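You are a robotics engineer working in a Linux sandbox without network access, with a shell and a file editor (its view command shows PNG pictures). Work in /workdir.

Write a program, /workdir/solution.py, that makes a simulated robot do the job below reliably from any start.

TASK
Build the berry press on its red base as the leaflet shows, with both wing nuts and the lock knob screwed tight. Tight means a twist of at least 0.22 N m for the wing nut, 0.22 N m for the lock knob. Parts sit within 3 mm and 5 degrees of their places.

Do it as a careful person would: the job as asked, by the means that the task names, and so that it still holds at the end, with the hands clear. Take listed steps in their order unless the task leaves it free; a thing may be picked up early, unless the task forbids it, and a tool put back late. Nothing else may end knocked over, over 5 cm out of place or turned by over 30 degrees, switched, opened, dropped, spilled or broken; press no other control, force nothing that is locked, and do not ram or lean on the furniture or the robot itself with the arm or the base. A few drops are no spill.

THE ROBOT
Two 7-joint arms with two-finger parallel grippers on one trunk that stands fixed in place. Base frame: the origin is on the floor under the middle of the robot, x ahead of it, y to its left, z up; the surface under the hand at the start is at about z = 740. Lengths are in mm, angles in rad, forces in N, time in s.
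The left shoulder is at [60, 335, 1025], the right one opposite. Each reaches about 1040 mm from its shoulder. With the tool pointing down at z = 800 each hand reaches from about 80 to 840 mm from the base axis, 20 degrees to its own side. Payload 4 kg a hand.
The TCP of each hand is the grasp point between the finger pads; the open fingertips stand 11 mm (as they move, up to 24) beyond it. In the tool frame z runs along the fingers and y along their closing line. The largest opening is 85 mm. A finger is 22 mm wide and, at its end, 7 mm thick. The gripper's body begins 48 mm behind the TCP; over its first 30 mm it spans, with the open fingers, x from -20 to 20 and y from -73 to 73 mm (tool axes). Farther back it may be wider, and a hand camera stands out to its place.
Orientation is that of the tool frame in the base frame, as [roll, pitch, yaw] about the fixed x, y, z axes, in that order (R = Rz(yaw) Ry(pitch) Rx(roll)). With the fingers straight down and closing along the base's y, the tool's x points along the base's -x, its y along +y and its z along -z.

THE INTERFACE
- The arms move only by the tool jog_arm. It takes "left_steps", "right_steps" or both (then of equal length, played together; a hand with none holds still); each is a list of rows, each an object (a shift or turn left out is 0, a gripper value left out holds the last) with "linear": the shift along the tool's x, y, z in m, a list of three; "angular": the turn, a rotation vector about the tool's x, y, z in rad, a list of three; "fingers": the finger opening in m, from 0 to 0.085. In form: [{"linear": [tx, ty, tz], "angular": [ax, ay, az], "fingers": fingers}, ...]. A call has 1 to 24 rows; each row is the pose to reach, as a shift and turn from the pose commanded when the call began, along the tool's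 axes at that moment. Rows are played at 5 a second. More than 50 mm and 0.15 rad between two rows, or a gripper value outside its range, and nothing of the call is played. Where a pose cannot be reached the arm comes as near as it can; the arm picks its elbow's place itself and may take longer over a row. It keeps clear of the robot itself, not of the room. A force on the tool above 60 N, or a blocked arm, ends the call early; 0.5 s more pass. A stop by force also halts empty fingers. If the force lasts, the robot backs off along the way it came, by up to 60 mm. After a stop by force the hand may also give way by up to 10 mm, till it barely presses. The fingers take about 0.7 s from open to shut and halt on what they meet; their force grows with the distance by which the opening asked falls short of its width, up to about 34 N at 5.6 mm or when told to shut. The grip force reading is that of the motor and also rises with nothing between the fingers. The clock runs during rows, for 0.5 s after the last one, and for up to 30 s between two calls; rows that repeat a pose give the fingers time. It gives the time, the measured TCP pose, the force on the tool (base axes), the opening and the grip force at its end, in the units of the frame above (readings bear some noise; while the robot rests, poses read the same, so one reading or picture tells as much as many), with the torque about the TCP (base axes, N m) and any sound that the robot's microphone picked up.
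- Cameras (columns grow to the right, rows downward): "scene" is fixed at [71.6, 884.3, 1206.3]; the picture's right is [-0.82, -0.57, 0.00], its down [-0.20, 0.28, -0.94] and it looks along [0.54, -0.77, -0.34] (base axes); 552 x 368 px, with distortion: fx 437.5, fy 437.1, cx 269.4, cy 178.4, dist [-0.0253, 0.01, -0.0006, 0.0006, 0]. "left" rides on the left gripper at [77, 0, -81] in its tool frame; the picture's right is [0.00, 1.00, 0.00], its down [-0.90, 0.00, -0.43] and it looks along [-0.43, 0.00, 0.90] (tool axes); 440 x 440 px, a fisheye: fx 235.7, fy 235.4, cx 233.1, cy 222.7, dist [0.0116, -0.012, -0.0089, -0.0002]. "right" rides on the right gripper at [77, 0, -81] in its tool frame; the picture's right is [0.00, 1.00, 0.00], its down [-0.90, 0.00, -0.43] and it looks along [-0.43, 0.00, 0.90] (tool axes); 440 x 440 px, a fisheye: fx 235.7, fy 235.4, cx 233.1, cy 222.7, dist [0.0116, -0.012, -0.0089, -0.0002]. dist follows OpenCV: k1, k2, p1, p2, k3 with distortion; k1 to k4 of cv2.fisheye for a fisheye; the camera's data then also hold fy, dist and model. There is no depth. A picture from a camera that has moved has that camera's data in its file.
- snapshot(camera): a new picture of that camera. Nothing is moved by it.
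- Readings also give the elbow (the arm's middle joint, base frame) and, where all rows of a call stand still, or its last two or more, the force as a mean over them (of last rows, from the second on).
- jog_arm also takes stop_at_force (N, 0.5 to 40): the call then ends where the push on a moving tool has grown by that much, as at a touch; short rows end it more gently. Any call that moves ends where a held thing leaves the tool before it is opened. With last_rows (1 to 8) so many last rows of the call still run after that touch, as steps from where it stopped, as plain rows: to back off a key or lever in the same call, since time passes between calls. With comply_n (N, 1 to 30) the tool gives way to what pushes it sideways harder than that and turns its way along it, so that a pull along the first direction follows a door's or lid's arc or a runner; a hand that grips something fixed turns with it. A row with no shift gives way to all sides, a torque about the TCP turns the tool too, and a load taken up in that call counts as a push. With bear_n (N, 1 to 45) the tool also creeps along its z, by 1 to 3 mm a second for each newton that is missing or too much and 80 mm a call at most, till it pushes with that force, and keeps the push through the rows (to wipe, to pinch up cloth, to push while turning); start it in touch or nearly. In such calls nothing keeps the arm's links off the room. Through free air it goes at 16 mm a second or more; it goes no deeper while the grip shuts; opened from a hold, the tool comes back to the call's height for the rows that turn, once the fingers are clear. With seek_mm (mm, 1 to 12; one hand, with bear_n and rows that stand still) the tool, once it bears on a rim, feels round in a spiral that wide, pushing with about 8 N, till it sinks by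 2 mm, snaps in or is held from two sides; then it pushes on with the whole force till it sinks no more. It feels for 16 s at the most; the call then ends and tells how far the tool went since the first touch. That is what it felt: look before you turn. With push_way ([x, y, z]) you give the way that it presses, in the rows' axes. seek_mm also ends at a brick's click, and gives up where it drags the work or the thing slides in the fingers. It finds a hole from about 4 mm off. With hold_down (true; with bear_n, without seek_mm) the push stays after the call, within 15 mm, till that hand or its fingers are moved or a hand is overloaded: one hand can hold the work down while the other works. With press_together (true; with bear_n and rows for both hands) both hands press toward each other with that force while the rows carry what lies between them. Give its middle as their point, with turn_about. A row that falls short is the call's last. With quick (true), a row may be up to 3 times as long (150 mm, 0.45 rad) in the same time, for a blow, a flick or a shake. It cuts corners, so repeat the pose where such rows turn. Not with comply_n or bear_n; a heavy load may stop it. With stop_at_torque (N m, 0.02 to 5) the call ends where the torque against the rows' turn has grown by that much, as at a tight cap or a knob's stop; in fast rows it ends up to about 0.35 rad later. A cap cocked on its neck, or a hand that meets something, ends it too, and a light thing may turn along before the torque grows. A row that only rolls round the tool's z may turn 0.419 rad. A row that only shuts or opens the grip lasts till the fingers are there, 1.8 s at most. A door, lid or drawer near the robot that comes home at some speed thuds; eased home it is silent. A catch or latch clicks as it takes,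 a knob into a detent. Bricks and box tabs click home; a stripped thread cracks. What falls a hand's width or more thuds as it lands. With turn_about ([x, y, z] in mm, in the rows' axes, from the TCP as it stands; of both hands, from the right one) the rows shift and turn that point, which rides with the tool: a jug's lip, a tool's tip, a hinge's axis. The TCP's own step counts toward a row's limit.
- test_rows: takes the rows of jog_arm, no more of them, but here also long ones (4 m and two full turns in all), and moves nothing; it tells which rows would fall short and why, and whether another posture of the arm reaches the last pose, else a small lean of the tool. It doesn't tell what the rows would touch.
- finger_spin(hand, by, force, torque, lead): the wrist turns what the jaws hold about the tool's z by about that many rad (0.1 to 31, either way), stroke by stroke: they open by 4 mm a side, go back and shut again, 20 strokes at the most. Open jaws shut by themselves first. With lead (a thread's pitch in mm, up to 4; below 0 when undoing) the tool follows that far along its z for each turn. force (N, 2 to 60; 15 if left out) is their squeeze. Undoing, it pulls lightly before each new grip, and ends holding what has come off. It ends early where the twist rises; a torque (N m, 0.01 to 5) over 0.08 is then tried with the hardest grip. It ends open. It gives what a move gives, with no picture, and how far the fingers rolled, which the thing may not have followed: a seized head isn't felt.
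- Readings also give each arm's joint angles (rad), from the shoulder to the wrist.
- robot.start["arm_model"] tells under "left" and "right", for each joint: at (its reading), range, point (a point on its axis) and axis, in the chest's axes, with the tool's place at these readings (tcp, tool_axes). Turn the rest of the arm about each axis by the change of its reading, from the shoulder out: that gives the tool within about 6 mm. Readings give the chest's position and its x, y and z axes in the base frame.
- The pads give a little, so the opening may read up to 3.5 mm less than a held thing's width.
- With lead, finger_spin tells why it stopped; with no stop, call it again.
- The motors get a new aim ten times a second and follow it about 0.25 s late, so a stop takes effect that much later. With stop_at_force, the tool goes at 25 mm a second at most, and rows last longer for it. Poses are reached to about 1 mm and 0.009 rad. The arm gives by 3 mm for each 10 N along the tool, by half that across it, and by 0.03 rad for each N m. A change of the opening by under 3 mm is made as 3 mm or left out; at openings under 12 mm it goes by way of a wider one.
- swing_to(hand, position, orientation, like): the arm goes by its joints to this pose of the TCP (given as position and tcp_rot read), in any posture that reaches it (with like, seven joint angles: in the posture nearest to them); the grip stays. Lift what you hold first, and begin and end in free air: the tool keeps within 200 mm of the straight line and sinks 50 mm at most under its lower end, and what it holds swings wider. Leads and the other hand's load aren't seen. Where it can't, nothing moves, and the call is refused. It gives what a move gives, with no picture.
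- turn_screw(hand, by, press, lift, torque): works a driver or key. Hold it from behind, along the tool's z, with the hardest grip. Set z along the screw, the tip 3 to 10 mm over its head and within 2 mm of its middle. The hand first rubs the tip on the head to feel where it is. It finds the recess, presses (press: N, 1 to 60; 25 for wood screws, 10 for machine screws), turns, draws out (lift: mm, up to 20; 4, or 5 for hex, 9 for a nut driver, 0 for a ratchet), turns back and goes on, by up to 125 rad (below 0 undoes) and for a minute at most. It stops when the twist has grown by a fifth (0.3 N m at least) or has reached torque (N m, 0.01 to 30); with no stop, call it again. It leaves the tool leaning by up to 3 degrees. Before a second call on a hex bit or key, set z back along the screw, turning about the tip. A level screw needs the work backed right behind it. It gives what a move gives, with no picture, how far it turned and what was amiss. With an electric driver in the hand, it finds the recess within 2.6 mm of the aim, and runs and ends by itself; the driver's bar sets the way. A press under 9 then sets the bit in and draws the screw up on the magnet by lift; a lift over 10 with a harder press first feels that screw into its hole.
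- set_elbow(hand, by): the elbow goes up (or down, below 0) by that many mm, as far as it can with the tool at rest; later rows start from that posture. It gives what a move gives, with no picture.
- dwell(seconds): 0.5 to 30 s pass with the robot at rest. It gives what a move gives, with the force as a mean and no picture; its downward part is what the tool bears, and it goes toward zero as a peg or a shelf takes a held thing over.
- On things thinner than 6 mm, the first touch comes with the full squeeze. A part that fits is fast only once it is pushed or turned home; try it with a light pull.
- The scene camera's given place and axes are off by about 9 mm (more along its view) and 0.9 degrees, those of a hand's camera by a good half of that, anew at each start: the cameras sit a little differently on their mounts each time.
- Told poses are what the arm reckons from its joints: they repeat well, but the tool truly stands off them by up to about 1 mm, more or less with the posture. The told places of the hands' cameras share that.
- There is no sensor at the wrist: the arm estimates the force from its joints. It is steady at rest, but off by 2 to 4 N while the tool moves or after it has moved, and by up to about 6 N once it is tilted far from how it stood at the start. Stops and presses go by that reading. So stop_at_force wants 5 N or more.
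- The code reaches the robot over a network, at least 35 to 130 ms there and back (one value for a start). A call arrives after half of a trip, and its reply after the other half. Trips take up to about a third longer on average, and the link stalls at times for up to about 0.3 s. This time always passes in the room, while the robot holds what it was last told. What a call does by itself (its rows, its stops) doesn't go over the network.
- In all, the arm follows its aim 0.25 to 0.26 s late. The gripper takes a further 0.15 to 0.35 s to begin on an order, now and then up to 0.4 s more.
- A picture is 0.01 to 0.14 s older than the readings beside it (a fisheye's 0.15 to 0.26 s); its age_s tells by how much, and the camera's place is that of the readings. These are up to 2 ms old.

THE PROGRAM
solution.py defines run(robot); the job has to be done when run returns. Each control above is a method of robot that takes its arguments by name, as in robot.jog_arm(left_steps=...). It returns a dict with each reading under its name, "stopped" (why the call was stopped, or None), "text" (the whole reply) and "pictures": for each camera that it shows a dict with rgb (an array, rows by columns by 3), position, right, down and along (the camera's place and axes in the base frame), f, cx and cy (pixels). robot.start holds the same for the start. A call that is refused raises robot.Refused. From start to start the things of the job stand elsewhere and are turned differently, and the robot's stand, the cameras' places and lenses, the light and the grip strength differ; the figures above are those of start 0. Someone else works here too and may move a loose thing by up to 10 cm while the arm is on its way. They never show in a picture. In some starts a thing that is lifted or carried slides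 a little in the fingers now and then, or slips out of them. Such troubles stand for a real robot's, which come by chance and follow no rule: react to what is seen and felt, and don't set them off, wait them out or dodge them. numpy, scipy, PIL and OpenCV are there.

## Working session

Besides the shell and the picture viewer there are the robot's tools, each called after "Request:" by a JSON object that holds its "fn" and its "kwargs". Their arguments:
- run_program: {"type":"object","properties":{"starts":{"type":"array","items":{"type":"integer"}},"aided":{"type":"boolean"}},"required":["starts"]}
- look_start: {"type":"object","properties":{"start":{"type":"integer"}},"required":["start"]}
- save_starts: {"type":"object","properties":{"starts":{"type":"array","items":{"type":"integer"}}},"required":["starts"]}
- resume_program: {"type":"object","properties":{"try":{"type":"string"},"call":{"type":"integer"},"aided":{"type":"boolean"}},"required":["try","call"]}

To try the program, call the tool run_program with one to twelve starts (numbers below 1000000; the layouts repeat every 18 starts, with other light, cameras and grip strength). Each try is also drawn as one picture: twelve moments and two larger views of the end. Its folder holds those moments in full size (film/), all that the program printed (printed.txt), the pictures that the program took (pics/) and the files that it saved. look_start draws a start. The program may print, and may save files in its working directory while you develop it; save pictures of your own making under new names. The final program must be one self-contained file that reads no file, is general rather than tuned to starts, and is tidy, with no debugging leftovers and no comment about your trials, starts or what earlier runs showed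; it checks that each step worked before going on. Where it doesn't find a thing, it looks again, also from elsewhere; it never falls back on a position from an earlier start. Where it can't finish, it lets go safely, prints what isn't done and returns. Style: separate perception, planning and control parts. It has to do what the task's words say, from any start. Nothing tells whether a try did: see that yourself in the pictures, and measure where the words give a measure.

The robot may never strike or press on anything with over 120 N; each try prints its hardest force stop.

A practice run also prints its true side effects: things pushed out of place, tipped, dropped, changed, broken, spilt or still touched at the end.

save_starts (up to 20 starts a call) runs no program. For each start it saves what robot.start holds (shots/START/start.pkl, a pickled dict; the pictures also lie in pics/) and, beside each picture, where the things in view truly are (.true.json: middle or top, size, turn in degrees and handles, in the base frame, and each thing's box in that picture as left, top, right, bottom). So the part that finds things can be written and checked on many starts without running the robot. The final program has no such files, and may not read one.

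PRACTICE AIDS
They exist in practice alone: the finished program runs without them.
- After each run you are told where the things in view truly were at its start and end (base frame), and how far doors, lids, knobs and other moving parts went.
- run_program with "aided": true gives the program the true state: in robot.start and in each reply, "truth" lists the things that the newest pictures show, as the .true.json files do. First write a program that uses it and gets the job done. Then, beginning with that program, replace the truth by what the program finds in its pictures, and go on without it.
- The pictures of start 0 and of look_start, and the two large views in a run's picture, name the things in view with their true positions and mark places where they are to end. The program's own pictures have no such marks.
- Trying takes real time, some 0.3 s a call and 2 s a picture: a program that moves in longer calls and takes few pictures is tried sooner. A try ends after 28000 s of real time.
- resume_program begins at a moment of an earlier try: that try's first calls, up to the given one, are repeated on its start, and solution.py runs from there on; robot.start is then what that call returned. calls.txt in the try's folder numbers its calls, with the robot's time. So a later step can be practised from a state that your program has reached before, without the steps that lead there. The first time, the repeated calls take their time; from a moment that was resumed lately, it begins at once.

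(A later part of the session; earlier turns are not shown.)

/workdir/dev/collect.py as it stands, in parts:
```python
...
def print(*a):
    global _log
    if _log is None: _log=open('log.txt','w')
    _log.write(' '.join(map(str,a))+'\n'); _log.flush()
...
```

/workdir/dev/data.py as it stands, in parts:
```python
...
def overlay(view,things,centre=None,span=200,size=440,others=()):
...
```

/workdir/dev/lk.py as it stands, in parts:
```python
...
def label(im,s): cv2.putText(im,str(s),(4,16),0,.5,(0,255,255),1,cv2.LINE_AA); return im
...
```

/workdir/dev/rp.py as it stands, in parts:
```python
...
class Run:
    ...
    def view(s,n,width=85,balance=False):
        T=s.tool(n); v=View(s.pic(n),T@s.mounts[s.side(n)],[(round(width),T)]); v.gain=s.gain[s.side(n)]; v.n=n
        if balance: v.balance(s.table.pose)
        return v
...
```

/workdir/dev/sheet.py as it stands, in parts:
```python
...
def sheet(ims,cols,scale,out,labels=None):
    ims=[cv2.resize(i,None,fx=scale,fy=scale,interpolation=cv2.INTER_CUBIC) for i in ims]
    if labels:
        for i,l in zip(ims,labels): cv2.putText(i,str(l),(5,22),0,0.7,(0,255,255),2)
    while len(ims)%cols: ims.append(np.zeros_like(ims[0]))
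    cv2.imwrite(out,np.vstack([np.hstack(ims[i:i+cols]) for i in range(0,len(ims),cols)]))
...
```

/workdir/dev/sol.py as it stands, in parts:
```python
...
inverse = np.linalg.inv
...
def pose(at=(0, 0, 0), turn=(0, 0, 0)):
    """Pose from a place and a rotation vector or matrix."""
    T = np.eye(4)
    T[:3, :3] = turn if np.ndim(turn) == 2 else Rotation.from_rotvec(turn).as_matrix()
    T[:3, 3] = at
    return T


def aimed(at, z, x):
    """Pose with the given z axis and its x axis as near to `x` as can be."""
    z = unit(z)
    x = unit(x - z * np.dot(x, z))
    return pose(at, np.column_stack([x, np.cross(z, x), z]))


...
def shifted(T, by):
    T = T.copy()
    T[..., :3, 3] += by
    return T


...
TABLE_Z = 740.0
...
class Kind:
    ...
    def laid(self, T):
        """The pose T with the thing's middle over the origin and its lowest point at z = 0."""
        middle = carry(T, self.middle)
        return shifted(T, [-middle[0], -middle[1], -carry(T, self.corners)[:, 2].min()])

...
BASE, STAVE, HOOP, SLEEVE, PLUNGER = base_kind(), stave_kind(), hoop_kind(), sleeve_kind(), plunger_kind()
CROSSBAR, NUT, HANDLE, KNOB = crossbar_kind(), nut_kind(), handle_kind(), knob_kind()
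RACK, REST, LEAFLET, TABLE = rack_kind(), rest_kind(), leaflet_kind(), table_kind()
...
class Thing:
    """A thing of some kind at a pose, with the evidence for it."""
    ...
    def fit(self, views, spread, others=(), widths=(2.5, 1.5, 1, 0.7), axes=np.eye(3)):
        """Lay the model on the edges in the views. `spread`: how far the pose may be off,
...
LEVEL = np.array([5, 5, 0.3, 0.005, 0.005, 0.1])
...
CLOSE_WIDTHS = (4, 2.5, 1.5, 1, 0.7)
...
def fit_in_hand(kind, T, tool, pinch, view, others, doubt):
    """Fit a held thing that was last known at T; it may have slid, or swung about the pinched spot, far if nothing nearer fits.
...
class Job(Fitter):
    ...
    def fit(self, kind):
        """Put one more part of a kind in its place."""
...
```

```bash
cd /workdir/dev; cat > g7.py <<'EOF'
from rp import *
r=Run('030_start4076')
known=[t for t in r.things if t.kind in (BASE,RACK,LEAFLET)]
V=[r.view(910,45),r.view(384,30),r.view(393,12),r.view(376)]
ims=[]
for tilt in (1.0,1.12,1.25,1.4,np.pi/2):
    rest=KNOB.laid(pose(turn=Y*tilt))
    fits=[Thing(KNOB,pose([534,434,TABLE_Z],Z*yaw)@rest).fit(V[:1],LEVEL,known,CLOSE_WIDTHS) for yaw in np.arange(0,6.28,.4)]
    b=max(fits,key=lambda t:t.score); s=b.support; b.fit(V,LEVEL,known,CLOSE_WIDTHS); print(round(tilt,2),b.middle,b.pose[:3,2],round(s,2),round(b.support,2))
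    ims+=[label(overlay(v,[b],centre=b.middle,span=60,size=240),round(tilt,2)) for v in V[:2]]
sheet(ims[::2]+ims[1::2],5,'a')
# in hand, believed grasp
tool=r.tool(919); v=r.view(919,28)
k=Thing(KNOB,aimed([0,0,0],[-0.63,0.64,0.44],Z)); k.pose=shifted(k.pose,[536.34,434.4,753.38+63]-k.middle)
t=fit_in_hand(KNOB,k.pose,tool,tool[:3,3],v,known,1.2); print('in hand',t.support,t.shown)
held=inverse(tool)@t.pose
for n in (923,929):
    tool=r.tool(n); t=fit_in_hand(KNOB,tool@held,tool,tool[:3,3],r.view(n,28),known,.4); print(n,t.support,t.shown)
EOF
python3 g7.py
```

```text
1.0 [533.4  431.89 753.86] [0.79 0.29 0.54] 0.5 0.37
1.12 [534.88 431.91 753.32] [0.82 0.37 0.44] 0.52 0.29
1.25 [537.99 433.65 752.67] [0.89 0.33 0.31] 0.53 0.39
1.4 [536.83 432.92 753.71] [0.9  0.4  0.17] 0.62 0.44
1.57 [535.3  432.17 754.52] [ 0.92  0.4  -0.01] 0.69 0.53
in hand 0.26877367180445844 0.803030303030303
923 0.3136732089502151 0.803030303030303
929 0.29739747032689023 0.7878787878787878
```

View /workdir/view/a.png

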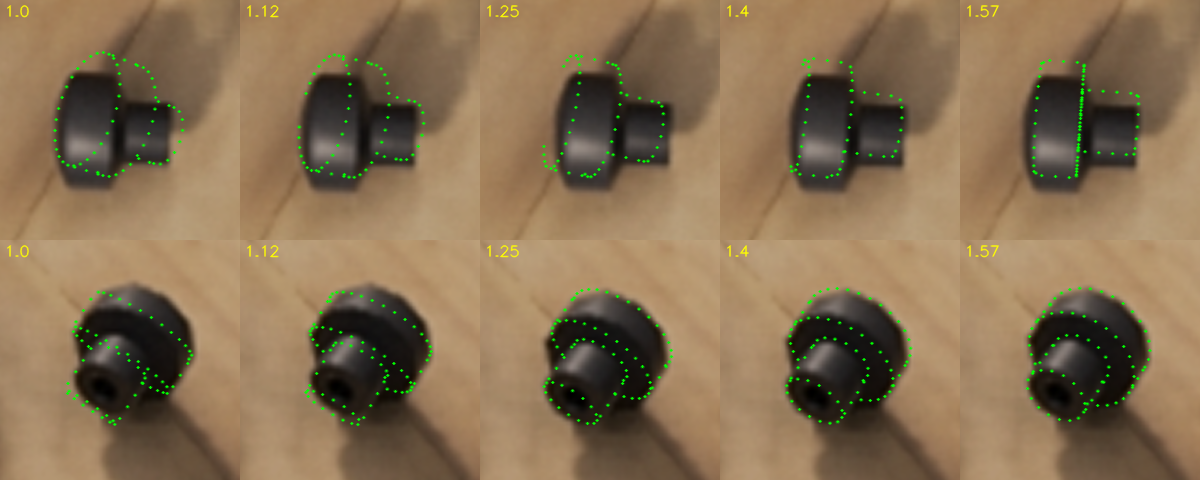

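```bash
cd /workdir; ls; wc -l src/*.py; ls dev | head -100
```

```text
dev
pics
runs
shots
solution.py
src
start0
view
   241 src/a_geometry.py
   197 src/b_models.py
   671 src/c_perception.py
   802 src/d_planning.py
   269 src/e_control.py
   509 src/f_job.py
  2689 total
all.sh
ba.pkl
ba.py
ba2.py
base.py
build.py
cache_mount0.pkl
cache_mount1.pkl
cache_mount10.pkl
cache_mount11.pkl
cache_mount12.pkl
cache_mount14.pkl
cache_mount15.pkl
cache_mount16.pkl
cache_mount17.pkl
cache_mount2.pkl
cache_mount3.pkl
cache_mount5.pkl
cache_mount6.pkl
cache_mount7.pkl
cache_mount8.pkl
cache_mount9.pkl
cache_world0.pkl
cache_world1.pkl
cache_world10.pkl
cache_world11.pkl
cache_world12.pkl
cache_world14.pkl
cache_world15.pkl
cache_world16.pkl
cache_world17.pkl
cache_world2.pkl
cache_world3.pkl
cache_world5.pkl
cache_world6.pkl
cache_world7.pkl
cache_world8.pkl
cache_world9.pkl
cal0.py
calib.py
cam.py
cl.sh
collect.py
cs.py
d1.py
d2.py
d3.py
data.py
dry.py
ed.py
elbow.py
exp1.py
exp2.py
exp_common.py
fuzz.py
fz_plot.py
g1.py
g2.py
g3.py
g4.py
g5.py
g6.py
g7.py
grip.pkl
gripfit.py
h.sh
h0.py
h1.py
h2.py
hv.py
k1.py
k2.py
lg.sh
lk.py
ls.py
m2.py
m3.py
m_base.py
m_rest.py
meas.py
multi.py
plan.py
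q1.py
r1.py
r10.py
r11.py
r12.py
r13.py
r14.py
r15.py
r16.py
r17.py
r18.py
r19.py
r2.py
r20.py
r21.py
r22.py
r23.py
r24.py
```

```bash
cd /workdir; cat src/b_models.py
```

```text
# ======================================================================================
# Models: the parts of the press, the things around it and the gripper (mm)
# ======================================================================================

TABLE_Z = 740.0
TABLE_HALF = np.array([350.0, 609.0])
SLOT_RADIUS, SLOT_TOP, FLOOR = 57.0, 63.0, 40.0
POST_X, POST_SHOULDER, POST_TOP = 106.0, 190.0, 218.0
BAR_HEIGHT = POST_SHOULDER - 16
NUT_ROLL, NUT_PITCH = 0.36, 0.58  # how far a nut on its side rolls till one wing meets the table, or tips till both do
WING_TIPS = np.array([[-21.8, 0, 20.7], [21.8, 0, 20.7]])
HALF_TURN = pose(turn=Z * np.pi)


class Kind:
    """A sort of thing: its shape, its colour at the `core` points (or on a `cap` that shows while it stands),
    how it can lie on the table (`rests`) or on other things (`leans`), and the poses of itself that
    look the same (`twins`; `round` about z) or much alike (`mistakes`)."""

    def __init__(self, name, shape, tint, core, rests=((0, 0, 0),), leans=(), twins=(), mistakes=(), round=False, cap=None):
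        self.name, self.shape, self.tint, self.mistakes, self.round, self.cap = name, shape, tint, mistakes, round, cap
        self.core = np.reshape(core, (-1, 3)).astype(float)
        self.corners = np.vstack(shape.solids)
        self.low, self.high = self.corners.min(0), self.corners.max(0)
        self.middle = (self.low + self.high) / 2
        self.radius = norm(self.corners - self.middle).max()
        self.skin = np.vstack([self.corners, shape.marks[:, :3], shape.outline(np.array([1e4, 0, 0]))[0]])
        self.twins = [np.eye(4)] + list(twins)
        self.rests = [self.laid(pose(turn=turn)) for turn in rests]
        self.leans = [shifted(self.laid(pose(turn=turn) @ self.rests[0]), Z * up) for turn, up in leans]

    def laid(self, T):
        """The pose T with the thing's middle over the origin and its lowest point at z = 0."""
        middle = carry(T, self.middle)
        return shifted(T, [-middle[0], -middle[1], -carry(T, self.corners)[:, 2].min()])

    def tinted(self, T):
        """The points at which the thing shows its colour in the pose T."""
        if self.tint is None or self.cap is not None and T[2, 2] < 0.5:
            return np.zeros((0, 3))
        return carry(T, self.core if self.cap is None else self.cap)


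def lattice(xs, ys, zs):
    return np.stack(np.meshgrid(xs, ys, zs), -1).reshape(-1, 3)


def along_x(shape, z):
    return shape.moved(pose([0, 0, z], Y * np.pi / 2))


def base_kind():
    tan = np.tan(np.pi / 8)
    side = [[[r, s * r * tan, z] for r, s in ((47.4, -1), (47.4, 1), (67.2, 1), (67.2, -1))] for z in (FLOOR, SLOT_TOP)]
    slot = (Shape([np.vstack(side)]) + lines(side[1][:2]) + lines(side[1][2:])
            + lines(oblong(50.7, 63.2, -18.3, 18.3, SLOT_TOP), 5, True))
    tray = drum(87, 33, FLOOR, sides=24).plain() + tube(82.7, 87, FLOOR, 52) + ring(82.7, 52, 8) + ring(87, 52, 8)
    post = drum(8, 50, POST_SHOULDER, 8) + drum(3.6, POST_SHOULDER, POST_TOP, 3)
    post = post.moved(pose([POST_X, 0, 0])) + box(84, 122, -14, 14, 30, 50).plain()
    leg = Shape([np.vstack([circle(10.5, 0, 8) + 97 * X, oblong(57, 79, -10, 10, 33)])]).moved(pose(turn=Z * np.pi / 4))
    lip = np.array([[-16, -84, 38], [-9, -109, 37], [9, -109, 37], [16, -84, 38]], float)
    spout = Shape([np.vstack([lip, lip - 6 * Z])]) + lines(lip)
    core = np.vstack([circle(65, 60, 8), lattice([-118, -94, 94, 118], [-9, 9], [45]), lattice([-5, 5], [-104, -96], [35])])
    shape = slot.repeated(8) + tray + post.repeated(2) + leg.repeated(4) + spout
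    return Kind('base', shape, 'red', core)


def stave_kind():
    body = [oblong(-6, 6, -18, 18, z) for z in (-53.5, 53.5)]
    ends = [oblong(-4, 4, -16, 16, z) for z in (-57.5, 57.5)]
    shape = Shape([np.vstack(body + ends)]) + lines(ends[0], 5, True) + lines(ends[1], 5, True)
    shape = sum((lines(pair) for pair in zip(*body)), shape + lines(body[0], 7, True) + lines(body[1], 7, True))
    over = pose(turn=X * np.pi)
    leans = [(Y * 0.13, 0), (Y * 0.27, 0), (Y * 0.43, 0), (X * 0.4, 0), (X * 0.9, 0),
             (Y * 0, 12), (Y * 0.15, 12), (Y * 0, 23), (Y * 0, 32)]
    return Kind('stave', shape, 'oak', lattice([0], [-11, 11], np.linspace(-48, 48, 6)),
                rests=[Y * np.pi / 2, X * np.pi / 2, (0, 0, 0)], leans=leans, twins=[HALF_TURN, over, over @ HALF_TURN],
                mistakes=[pose(turn=Z * roll) for roll in (-0.5, 0.5)] + [pose(Z * by) for by in (-14, 14)])


def hoop_kind():
    shape = (tube(54.5, 71.5, 19, 23, 24) + tube(69, 72.3, 0, 19, 24)
             + ring(54.5, 23) + ring(71.5, 23) + ring(72.3, 0, 10))
    return Kind('hoop', shape, 'steel', circle(63, 22, 12), leans=[(Y * 0.12, 0), (Y * 0.3, 0), (Y * 0, 32)], round=True)


def sleeve_kind():
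    wall = drum(46.5, 0, 125)
    shape = tube(43, 46.5, 0, 125, 24) + Shape(marks=wall.marks, rounds=wall.rounds) + ring(43, 125) + ring(43, 0)
    return Kind('sleeve', shape, None, np.vstack([circle(44.7, z, 6) for z in (5, 120)]), rests=[(0, 0, 0), Y * np.pi / 2],
                twins=[pose(Z * 125, X * np.pi)], round=True)


def plunger_kind():
    stem = drum(15.3, 15, 125)
    shape = drum(41.7, 0, 15, sides=24) + Shape(stem.solids, rounds=stem.rounds) + drum(16, 125, 128, 3)
    core = np.vstack([circle(25, 8, 6), lattice([0], [0], [35, 65, 95, 120])])
    return Kind('plunger', shape, 'steel', core, rests=[(0, 0, 0), Y * 1.8], leans=[(Y * 1.57, 0), (Y * 1.3, 0)],
                mistakes=[pose(Z * by) for by in (-36, -24, -12, 12, 24, 36)], round=True, cap=circle(7, 128, 4))


def crossbar_kind():
    holes = ring(4.3, 31, 2).moved(pose([POST_X, 0, 0])).repeated(2)
    spindle = (drum(7, 0, 16) + drum(13, 31, 41, 3) + drum(7, 41, 66) + drum(11, 66, 70, 3)
               + box(-5, 5, -5, 5, 70, 85) + drum(3, 85, 99, 3))
    core = lattice([-90, -65, -40, 40, 65, 90, -117, 117], [-7, 7], [25])
    return Kind('crossbar', box(-121, 121, -15, 15, 16, 31, 7) + holes + spindle, 'red', core,
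                rests=[(0, 0, 0), X * np.pi / 2], twins=[HALF_TURN],
                leans=[(X * 0, 10), (X * 0.25, 6), (X * 0.6, 0), (Y * 0.13, 0)],
                mistakes=[turned(np.eye(4), X * k * np.pi / 4, 23.5 * Z) for k in range(1, 8)])


def nut_kind():
    outline = [(8.6, 3.4), (18.5, 8.1), (21.8, 20.7), (16.8, 24.5), (8.4, 13)]
    faces = [[[x, y, z] for x, z in outline] for y in (-1.7, 1.7)]
    wing = Shape([np.vstack(faces)]) + lines(faces[0], 2.5) + lines(faces[1], 2.5)
    shape = drum(9.2, 0, 13, 2.5, 16) + ring(4.5, 0, 2.5) + ring(4.5, 13, 2.5) + wing.repeated(2)
    core = [[x * s, 0, z] for x, z in ((5, 3), (6, 9), (13, 10), (16, 14), (17, 19)) for s in (-1, 1)]
    on_side = [(pose(turn=X * np.pi / 2) @ pose(turn=Z * roll))[:3, :3] for roll in (0, NUT_ROLL, -NUT_ROLL)]
    return Kind('wing nut', shape, 'brass', core, rests=[*on_side, (0, 0, 0), X * np.pi, X * (np.pi / 2 + NUT_PITCH)], twins=[HALF_TURN])


def handle_kind():
    rod = along_x(drum(3.8, 11.5, 50), 9.25)
    arm = Shape(rod.solids, rounds=rod.rounds) + ball(9, [58, 0, 9.25])
    hole = lines(oblong(-5.2, 5.2, -5.2, 5.2, 0), 3, True) + lines(oblong(-5.2, 5.2, -5.2, 5.2, 18.5), 3, True)
    core = np.vstack([lattice([-8, 8], [-8, 8], [12]), lattice([-61, -55, 55, 61], [-3, 3], [9.25])])
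    over = pose([0, 0, 18.5], X * np.pi)
    return Kind('handle', box(-11.5, 11.5, -11.5, 11.5, 0, 18.5, 4) + hole + arm.repeated(2), 'black', core,
                rests=[(0, 0, 0), X * np.pi / 2], leans=[(Y * 0.1, 0), (Y * 0.3, 0), (Y * 0, 32)],
                twins=[HALF_TURN, over, over @ HALF_TURN])


def knob_kind():
    dome = Shape([np.vstack([circle(14.4, 24.1, 12), circle(7, 27.5, 12)])])
    core = np.vstack([circle(10, 20, 6), [[0, 0, 20], [0, 0, 5]]])
    return Kind('lock knob', drum(7.7, 0, 13.8, 3) + drum(14.4, 13.8, 24.1, 3) + dome, 'black', core,
                rests=[(0, 0, 0), X * np.pi, Y * 1.12], round=True)


def rack_kind():
    socket = box(-12.5, 12.5, -24.4, 24.4, 9.6, 31.6).plain()
    socket += lines(oblong(-12.5, 12.5, -24.4, 24.4, 31.6), 9, True) + lines(oblong(-7.3, 7.3, -19.3, 19.3, 31.6), 9, True)
    sockets = (socket.moved(pose(at)) for at in lattice([-63, -21, 21, 63], [-34, 34], [0]))
    return Kind('rack', sum(sockets, box(-81.5, 81.5, -62, 62, 0, 9.6, 12)), None,
                lattice([-70, 0, 70], [-50, 0, 50], [5]), twins=[HALF_TURN])


def rest_kind():
    shape = box(-81, 81, -24, 24, 0, 5) + box(59, 81, -24, 24, 5, 25).repeated(2)
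    return Kind('rest', shape, None, lattice([-70, -25, 25, 70], [-18, 18], [3]), twins=[HALF_TURN])


def leaflet_kind():
    sheet = pose([0, 0, 19], Y * 0.59)
    edges = lines([[0, -210, 150], [0, -210, 0], [0, 210, 0], [0, 210, 150]], 15).moved(sheet)
    stand = np.vstack([oblong(0, 170, -210, 210, 0), carry(sheet, lattice([0], [-210, 210], [0, 297]))])
    return Kind('leaflet', Shape([stand]) + edges, 'steel', carry(sheet, lattice([0], [-200, -105, 0, 105, 200], [8, 95])))


def table_kind():
    x, y = TABLE_HALF
    strips = lines([[-x, 560, 0], [x, 560, 0]], 15).repeated(2)
    return Kind('table', box(-x, x, -y, y, -30, 0).plain() + lines(oblong(-x, x, -y, y, 0), 15, True) + strips, None, [0, 0, -9])


BASE, STAVE, HOOP, SLEEVE, PLUNGER = base_kind(), stave_kind(), hoop_kind(), sleeve_kind(), plunger_kind()
CROSSBAR, NUT, HANDLE, KNOB = crossbar_kind(), nut_kind(), handle_kind(), knob_kind()
RACK, REST, LEAFLET, TABLE = rack_kind(), rest_kind(), leaflet_kind(), table_kind()
STOCK = {BASE: 1, HOOP: 1, CROSSBAR: 1, SLEEVE: 1, PLUNGER: 1, RACK: 1, HANDLE: 1, KNOB: 1, NUT: 2, STAVE: 8, REST: 1}


def fingertip(width):
    """How far the fingertips stand beyond the TCP at this opening."""
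    return np.sqrt(57.5 ** 2 - (37 - (85.4 - width) / 2) ** 2) - 33


def finger_links(width):
    """One finger's links as (y, z) end points with their half widths in x."""
    y, tip = width / 2, fingertip(width)
    elbow = np.interp(width, [0, 36, 56, 85], [55, 60, 62, 62]), np.interp(width, [0, 36, 56, 85], [-62, -72, -77, -87])
    return [((y + 13, tip - 42), (y + 26, tip - 50), 14), ((y + 26, tip - 52), elbow, 14),
            ((13, -77), (y + 7.5, tip - 44.5), 19.5), (elbow, (31, -84), 14)]


@functools.lru_cache(maxsize=None)
def gripper_shape(width):
    """The part of the gripper that can hide things from a camera, in the tool frame."""
    y, tip = width / 2, fingertip(width)
    solids = [lattice([-11, 11], [y, y + 7], [tip - 37.5, tip]), lattice([-8, 8], [y + 6, y + 13.5], [tip - 45, tip - 6])]
    for a, b, half in finger_links(width):
        solids.append(np.array([[x, end[0] + dy, end[1] + dz] for x in (-half, half) for end in (a, b)
                                for dy, dz, _ in circle(6.5, 0, 6)]))
    palm = np.vstack([oblong(-15, 15, -23, 23, -48), oblong(-22, 22, -42, 42, -80), oblong(-38, 38, -42, 42, -105)])
    return Shape(solids).repeated(2) + Shape([palm]) + drum(45, -330, -105).plain()
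```

```bash
cd /workdir; cat src/c_perception.py | sed -n 1,340p
```

```text
# ======================================================================================
# Perception: cameras, edge fits of the models, and the search for things on the table
# ======================================================================================

CAMERA = pose([77, 0, -81], np.array([[0, -0.90266, -0.43035], [1, 0, 0], [0, -0.43035, 0.90266]]))
TABLE_COLOUR = np.array([180.0, 150.0, 110.0])
TO_CHANNELS = np.array([[1, 1, 1], [3, -3, 0], [0, 3, -3]], np.float32).T / 3
# Outline of the open gripper as its own camera sees it: ends of straight pieces, tool frame.
GRIPPER_OUTLINE = np.reshape([
    8.98, -48.67, 9.74, 8.61, -44.75, 9.78, 3.08, -43.3, 12.18, -9.84, -43.47, 12.43,
    -13.01, -43.48, 6.42, -12.99, -43.43, -23.51, 9.33, -44.89, 3.1, 9.29, -44.91, -0.3,
    5.07, -57.07, -3.06, 5.46, -56.9, -22.69, 5.55, -66.94, -32.54, 5.6, -62.05, -30.77,
    10.42, -74.77, -42.83, 10.76, -72.39, -58.59, 10.6, -71.14, -34.5, 10.65, -69.44, -34.16,
    15.65, -39.83, -55.76, 15.79, -31.72, -65.22, -13.4, -62.26, -44.49, -13.51, -59.91, -63.26,
    6.24, -22.41, -53.11, 6.42, -20.51, -51.61, 6.26, -19.08, -50.66, 6.1, -16.32, -49.43,
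    8.55, -13.67, -48.18, 8.63, -7.7, -48.24, 8.64, -4.81, -49.1, 8.74, -0.34, -50.33], (-1, 2, 3))
OUTLINE_BIAS = pose([0.85, 0, 0], Y * -0.0015)


def told_pose(picture):
    u, _, vt = np.linalg.svd(np.column_stack([picture['right'], picture['down'], picture['along']]))
    return pose(picture['position'], u @ vt)


def tint_of(name, channels):
    """How well (0..1) colours, given as brightness, red - green and green - blue, suit a tint."""
    light = channels[..., 0]
    red, yellow = channels[..., 1] / (light + 12), channels[..., 2] / (light + 12)
    if name == 'red':
        return ramp(red - 1.5 * yellow, 0.0, 0.3)
    if name == 'oak':
        return ramp(red, 0.08, 0.16) * ramp(yellow - 0.4 * red, 0, 0.05) * ramp(yellow - red, 0.3, 0.2)
    if name == 'brass':
        return ramp(yellow, 0.42, 0.6)
    if name == 'black':
        return ramp(light, 115, 80) * ramp(np.maximum(red, yellow), 0.2, 0.1)
    return ramp(light, 60, 90) * ramp(np.maximum(red, yellow), 0.21, 0.13)


class View:
    """A picture with its camera's pose and the grippers that may stand in the way."""

    def __init__(self, picture, camera, grippers=()):
        self.camera, self.eye, self.grippers = camera, camera[:3, 3], grippers
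        self.focal = np.array([picture['f'], picture['fy']])
        self.centre = np.array([picture['cx'], picture['cy']])
        self.dist, self.fisheye = np.array(picture['dist'], float), picture['model'] == 'fisheye'
        self.rgb = picture['rgb']
        self.gain, self.margin = np.ones(3), 0.0

    def wary(self, margin):
        """The same view, but blind close beside things in front, whose outlines are easily taken for those behind."""
        view = copy.copy(self)
        view.margin = margin
        return view

    @property
    def channels(self):
        return cv2.transform(self.rgb.astype(np.float32), (TO_CHANNELS.T * self.gain).astype(np.float32))

    def project(self, points):
        p = (points - self.eye) @ self.camera[:3, :3]
        k = self.dist
        if self.fisheye:
            off = np.hypot(p[..., 0], p[..., 1]) + 1e-9
            angle = np.arctan2(off, p[..., 2])
            a2 = np.minimum(angle, 1.2) ** 2
            scale = angle * (1 + a2 * (k[0] + a2 * (k[1] + a2 * (k[2] + a2 * k[3])))) / off
        else:
            depth = np.maximum(p[..., 2], 1e-3)
            r2 = np.minimum((p[..., 0] ** 2 + p[..., 1] ** 2) / depth ** 2, 2)
            scale = (1 + r2 * (k[0] + r2 * k[1])) / depth
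        return p[..., :2] * scale[..., None] * self.focal + self.centre

    def in_frame(self, pixels):
        u, v = pixels[..., 0], pixels[..., 1]
        inside = (u > 3) & (v > 3) & (u < self.rgb.shape[1] - 4) & (v < self.rgb.shape[0] - 4)
        return inside & (np.hypot(u - self.centre[0], v - self.centre[1]) < 236) if self.fisheye else inside

    def sees(self, points, others=()):
        """Which points are in the picture and hidden by no gripper and none of the other things."""
        seen = self.in_frame(self.project(points))
        for width, T in self.grippers:
            if seen.any():
                back = inverse(T)
                seen[seen] = ~gripper_shape(width).hides(carry(back, points[seen]), carry(back, self.eye), -0.7)
        for other, aside in itertools.product(others, {-self.margin, self.margin}):
            seen[seen] = ~other.hides(points[seen], self.eye + aside * self.camera[:3, 0])
        return seen

    @staticmethod
    def sample(image, pixels, how=cv2.INTER_LINEAR):
        flat = pixels.astype(np.float32).reshape(len(pixels), -1, 2)
        return cv2.remap(image, flat, None, how).reshape(pixels.shape[:-1] + image.shape[2:])

    def colours(self, pixels, how=cv2.INTER_LINEAR):
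        return (self.sample(self.rgb, pixels, how) * self.gain).astype(np.float32) @ TO_CHANNELS

    def balance(self, table):
        """Scale the colours so that the bare table top looks the same in every picture."""
        top = carry(table, lattice(np.arange(-330, 331, 15), np.arange(-540, 541, 15), [0]))
        top = top[norm(top - self.eye) < 600]
        top = top[self.sees(top)]
        if len(top) > 30:
            rgb = self.sample(self.rgb, self.project(top)).astype(float) + 1
            warm = rgb[(rgb[:, 0] > 1.15 * rgb[:, 2]) & (rgb[:, 1] > 0.7 * rgb[:, 0])]
            if len(warm) > 20:
                self.gain = TABLE_COLOUR / np.median(warm[warm[:, 1] >= np.percentile(warm[:, 1], 30)], axis=0)

    def edges_near(self, points, tangents, reach):
        """Edges across the given lines: the lines' normals, and offsets (px) and weights of edges."""
        pixels = self.project(points)
        along = unit(self.project(points + 0.05 * tangents) - pixels)
        normal = along[:, ::-1] * [1, -1]
        steps = np.arange(-reach - 1.5, reach + 1.51, 0.5)
        spots = pixels[:, None, None] + normal[:, None, None] * steps[:, None, None] \
            + along[:, None, None] * np.array([-1.2, 0, 1.2])[:, None]
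        profile = self.colours(spots, cv2.INTER_CUBIC).mean(2)
        slope = norm(profile[:, 3:] - profile[:, :-3]) / np.sqrt((profile[:, 3:, 0] + profile[:, :-3, 0] + 30) / 110)
        before, here, after = slope[:, :-2], slope[:, 1:-1], slope[:, 2:]
        peak = (here >= before) & (here > after)
        offset = steps[2:-3] + 0.25 + 0.25 * peak * (before - after) / np.minimum(before - 2 * here + after, -1e-6)
        return normal, offset, peak * here ** 2 / (here ** 2 + 64)

    def slopes(self, points, normal):
        """How far (px) each point moves along its normal for each mm that it is shifted."""
        pixels = self.project(points)
        return np.column_stack([((self.project(points + 0.01 * axis) - pixels) * normal).sum(1) for axis in (X, Y, Z)]) * 100


def settle_on_edges(jacobian, offsets, weights, width, prior, pull):
    """The step that lays lines on the edges near them, and the certainty of that step."""
    step = np.zeros(len(prior))
    for _ in range(6):
        near = weights * np.exp(-0.5 * ((offsets - (jacobian @ step)[:, None]) / width) ** 2)
        found = near.sum(1)
        target = (near * offsets).sum(1) / (found + 1e-9)
        weighted = jacobian.T * (found / (found + 0.15) / width ** 2)
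        certainty = weighted @ jacobian + prior
        step = np.linalg.solve(certainty, weighted @ target + prior @ pull)
    return step, certainty


def calibrate_mount(pictures):
    """The camera's pose on its hand, from the outline of the open gripper in its pictures."""
    grey = np.sort([p['rgb'].mean(2, dtype=np.float32) for p in pictures], axis=0)[len(pictures) // 2:].mean(0)
    picture = dict(pictures[0], rgb=np.dstack([grey] * 3))
    pieces = np.vstack([GRIPPER_OUTLINE, GRIPPER_OUTLINE * [1, -1, 1]])
    run = pieces[:, 1] - pieces[:, 0]
    points = np.vstack([pieces[:, 0] + share * run for share in (0.1, 0.5, 0.9)])
    tangents = np.tile(unit(run), (3, 1))

    def view(error):
        return View(picture, CAMERA @ pose(error[:3], error[3:] / 300))

    error, random = np.zeros(6), np.random.RandomState(0)
    normal = view(error).edges_near(points, tangents, 1)[0]
    slope = np.dstack([cv2.Sobel(cv2.GaussianBlur(grey, (0, 0), 1.3), cv2.CV_32F, *d) for d in ((1, 0), (0, 1))])
    for spread in (1, 0.4, 0.15):
        tries = error + random.randn(1200, 6) * [5, 5, 5, 3, 3, 3] * spread
        found = View.sample(slope, np.array([view(e).project(points) for e in tries]))
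        error = tries[np.sqrt(abs((found * normal).sum(2))).sum(1).argmax()]
    for width in (2, 1.5, 1, 0.7, 0.6):
        pixels = view(error).project(points)
        normal, offsets, weights = view(error).edges_near(points, tangents, np.ceil(3 * width))
        weights[(pixels[:, 1] > 434) | (norm(pixels - view(error).centre) > 244)] = 0
        jacobian = np.column_stack([((view(error + 1e-3 * e).project(points) - pixels) * normal).sum(1) * 1e3
                                    for e in np.eye(6)])
        error = error + settle_on_edges(jacobian, offsets, weights, width, np.eye(6) / 25, -error)[0]
    return view(error).camera @ OUTLINE_BIAS


def camera_pose(picture, tool, mount):
    """The camera's pose; both told orientations are rounded, so their mean is used."""
    return pose(tool[:3, 3], blend(tool, told_pose(picture) @ inverse(CAMERA), 0.5)[:3, :3]) @ mount


class Thing:
    """A thing of some kind at a pose, with the evidence for it."""

    def __init__(self, kind, T):
        self.kind, self.pose = kind, T
        self.support = self.colour = self.shown = 0.0
        self.views = []

    @property
    def middle(self):
        return carry(self.pose, self.kind.middle)

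    @property
    def score(self):
        return self.support * (0.3 + 0.7 * self.colour) * min(1, 0.6 + self.shown)

    def hides(self, points, eye):
        hidden = np.zeros(len(points), bool)
        ray = points - eye
        share = np.clip(ray @ (self.middle - eye) / (ray ** 2).sum(1), 0, 1)
        near = norm(eye + share[:, None] * ray - self.middle) < self.kind.radius
        if near.any():
            back = inverse(self.pose)
            hidden[near] = self.kind.shape.hides(carry(back, points[near]), carry(back, eye))
        return hidden

    def gap(self, points, radii=0.0, cap=1.0):
        """Free room between balls and the thing, at most `cap`."""
        gaps = np.full(len(points), float(cap))
        radii = np.broadcast_to(radii, len(points))
        away = points - self.middle
        near = np.nonzero(np.einsum('ij,ij->i', away, away) < (self.kind.radius + radii + cap) ** 2)[0]
        if len(near):
            gaps[near] = self.kind.shape.gap(carry(inverse(self.pose), points[near]), radii[near], cap)
        return gaps

    def lines_in(self, view, others):
        """The thing's lines that the view shows, in the thing's frame."""
        eye = carry(inverse(self.pose), view.eye)
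        points, tangents = self.kind.shape.outline(eye)
        keep = (norm(np.cross(tangents, unit(points - eye))) > 0.25) & ~self.kind.shape.hides(points, eye)
        whole = keep.sum()
        keep[keep] = view.sees(carry(self.pose, points[keep]), others)
        return points[keep], tangents[keep], keep.sum() / max(whole, 1)

    def fit(self, views, spread, others=(), widths=(2.5, 1.5, 1, 0.7), axes=np.eye(3)):
        """Lay the model on the edges in the views. `spread`: how far the pose may be off,
        in mm along and rad about the axes."""
        first, middle = self.pose, self.middle
        both = np.kron(np.eye(2), axes)
        prior = both @ np.diag(1 / np.square(spread)) @ both.T
        for turn, width in enumerate(widths):
            if turn in (0, len(widths) - 2):
                shown = [(view, *self.lines_in(view, others)[:2]) for view in views]
            rows = []
            for view, points, tangents in shown:
                if len(points) > 2:
                    points = carry(self.pose, points)
                    normal, *edges = view.edges_near(points, tangents @ self.pose[:3, :3].T, np.ceil(3 * width))
                    slopes = view.slopes(points, normal)
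                    rows.append((np.hstack([slopes, np.cross(points - self.middle, slopes)]), *edges))
            if not rows:
                break
            pull = np.r_[middle - self.middle, turn_between(self.pose, first)]
            step, certainty = settle_on_edges(*(np.vstack(part) for part in zip(*rows)), width, prior, pull)
            self.pose = shifted(turned(self.pose, step[3:], self.middle), step[:3])
            self.doubt = np.sqrt(np.diag(np.linalg.inv(certainty)))
        return self.judge(views, others)

    def judge(self, views, others=()):
        """Measure how much of the model lies on edges, and how well the colour suits."""
        support, colour, self.shown, tinted = [], [], 0.0, self.kind.tinted(self.pose)
        for view in views:
            points, tangents, share = self.lines_in(view, others)
            if len(points) < 3:
                continue
            self.shown += share / len(views)
            _, offsets, weights = view.edges_near(carry(self.pose, points), tangents @ self.pose[:3, :3].T, 2)
            support.append((weights * np.exp(-0.5 * (offsets / 0.8) ** 2)).max(1))
            spots = tinted[view.sees(tinted, others)]
            if len(spots):
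                colour.append(tint_of(self.kind.tint, view.colours(view.project(spots))))
        self.support = np.concatenate(support).mean() if support else 0.0
        self.colour = np.concatenate(colour).mean() if colour else float(len(tinted) == 0)
        return self


class Flat:
    """A view cast on the table top, in cells of a window: colours, edge directions, their weight,
    and the height up to which known things cover each cell."""

    def __init__(self, view, window, cell, low, high, table, known):
        self.eye, self.low, self.cell = carry(inverse(window), view.eye) / cell, low, cell
        x, y = np.meshgrid(np.arange(low[0], high[0]), np.arange(low[1], high[1]))
        points = carry(window, np.dstack([x, y, 0 * x]) * cell)
        blurred = cv2.GaussianBlur(view.channels, (0, 0), max(0.4 * view.focal[0] / self.eye[2], 0.4))
        self.colours = view.sample(blurred, view.project(points))
        coarse = points[::4, ::4]
        seen = view.sees(coarse.reshape(-1, 3)).reshape(coarse.shape[:2])
        seen = ndimage.binary_erosion(seen).repeat(4, 0).repeat(4, 1)[:len(x), :len(x.T)]
        self.weight = (seen * (self.eye[2] * cell / norm(points - view.eye)) ** 3).astype(np.float32)
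        dx, dy = (cv2.Sobel(self.colours, cv2.CV_32F, *d, scale=1 / 8) for d in ((1, 0), (0, 1)))
        xx, yy, xy = (dx * dx).sum(2), (dy * dy).sum(2), (dx * dy).sum(2)
        on_table = (abs(carry(inverse(table.pose), points)[..., :2]) < TABLE_HALF).all(2)
        strength = (0.4 + 0.6 * on_table.astype(np.float32)) / (xx + yy + 0.15 * (self.colours[..., 0] + 15))
        self.cover = np.zeros(x.shape, np.float32)
        solids = []
        for thing in [table, *known]:
            T = inverse(window) @ thing.pose
            spots, tangents, _ = thing.lines_in(view, ())
            cv2.polylines(strength, self.cast(carry(T, spots[:, None] + tangents[:, None] * [[-5], [5]])), False, 0, 2)
            solids += [carry(T, solid) for solid in thing.kind.shape.solids]
        for solid in sorted(solids, key=lambda solid: solid[:, 2].max()):
            cv2.fillConvexPoly(self.cover, cv2.convexHull(self.cast(solid)), solid[:, 2].max())
        self.edges = np.dstack([(xx - yy) * strength, 2 * xy * strength])

    def cast(self, points):
        points = points / self.cell
        scale = self.eye[2] / np.maximum(self.eye[2] - points[..., 2:], 0.2 * self.eye[2])
        return np.round(self.eye[:2] + (points[..., :2] - self.eye[:2]) * scale - self.low).astype(np.int32)

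    def tint(self, name):
        """How well each cell suits a tint; oak is told by being deeper in colour than the wood around it."""
        suits = tint_of(name, self.colours)
        if name == 'oak':
            depth = (self.colours[..., 1] + self.colours[..., 2]) / (self.colours[..., 0] + 12)
            around = cv2.blur(np.dstack([depth * suits, suits]) * self.weight[..., None], (int(90 / self.cell),) * 2)
            suits = suits * ramp(depth - around[..., 0] / (around[..., 1] + 1e-6), -0.01, 0.06)
        return suits[..., None]

    def lifted(self, image, height, size):
        """The weighted image, and its weight, as it lies on a level plane at this height."""
        weight = (self.weight * (self.cover < height + 4))[..., None]
        scale = self.eye[2] / max(self.eye[2] - height / self.cell, 1)
        origin = self.eye[:2] - (size // 2 + self.eye[:2]) * scale - self.low
        return cv2.warpAffine(np.dstack([image * weight, weight]), np.c_[np.eye(2) * scale, origin], tuple(size),
                              flags=cv2.INTER_LINEAR | cv2.WARP_INVERSE_MAP)


class Evidence:
    """Edges and colours from several views, laid together on level planes over a window."""

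    def __init__(self, views, window, half, cell, table, known=(), border=130):
        self.window, self.cell = window, cell
        self.reach, self.border = np.round(np.array(half) / cell).astype(int), int(border / cell)
        self.flats, self.layers = [], {}
        edge = self.reach + self.border
        for view in views:
            eye = carry(inverse(window), view.eye) / cell
            low = np.maximum(np.minimum(-edge, -1.5 * edge - 0.5 * eye[:2]), eye[:2] - 2 * eye[2])
            high = np.minimum(np.maximum(edge, 1.5 * edge - 0.5 * eye[:2]), eye[:2] + 2 * eye[2])
            if (high - low).min() > 10:
                self.flats.append(Flat(view, window, cell, low, high, table, known))

    def gather(self, images, height):
        """The mean of the views' images at a height over the table, and how well that is seen."""
        size = 2 * (self.reach + self.border) + 1
        total = sum(flat.lifted(image, height, size) for flat, image in zip(self.flats, images))
        return cv2.split(total / (total[..., -1:] + 0.1))

    def edges(self, height):
```

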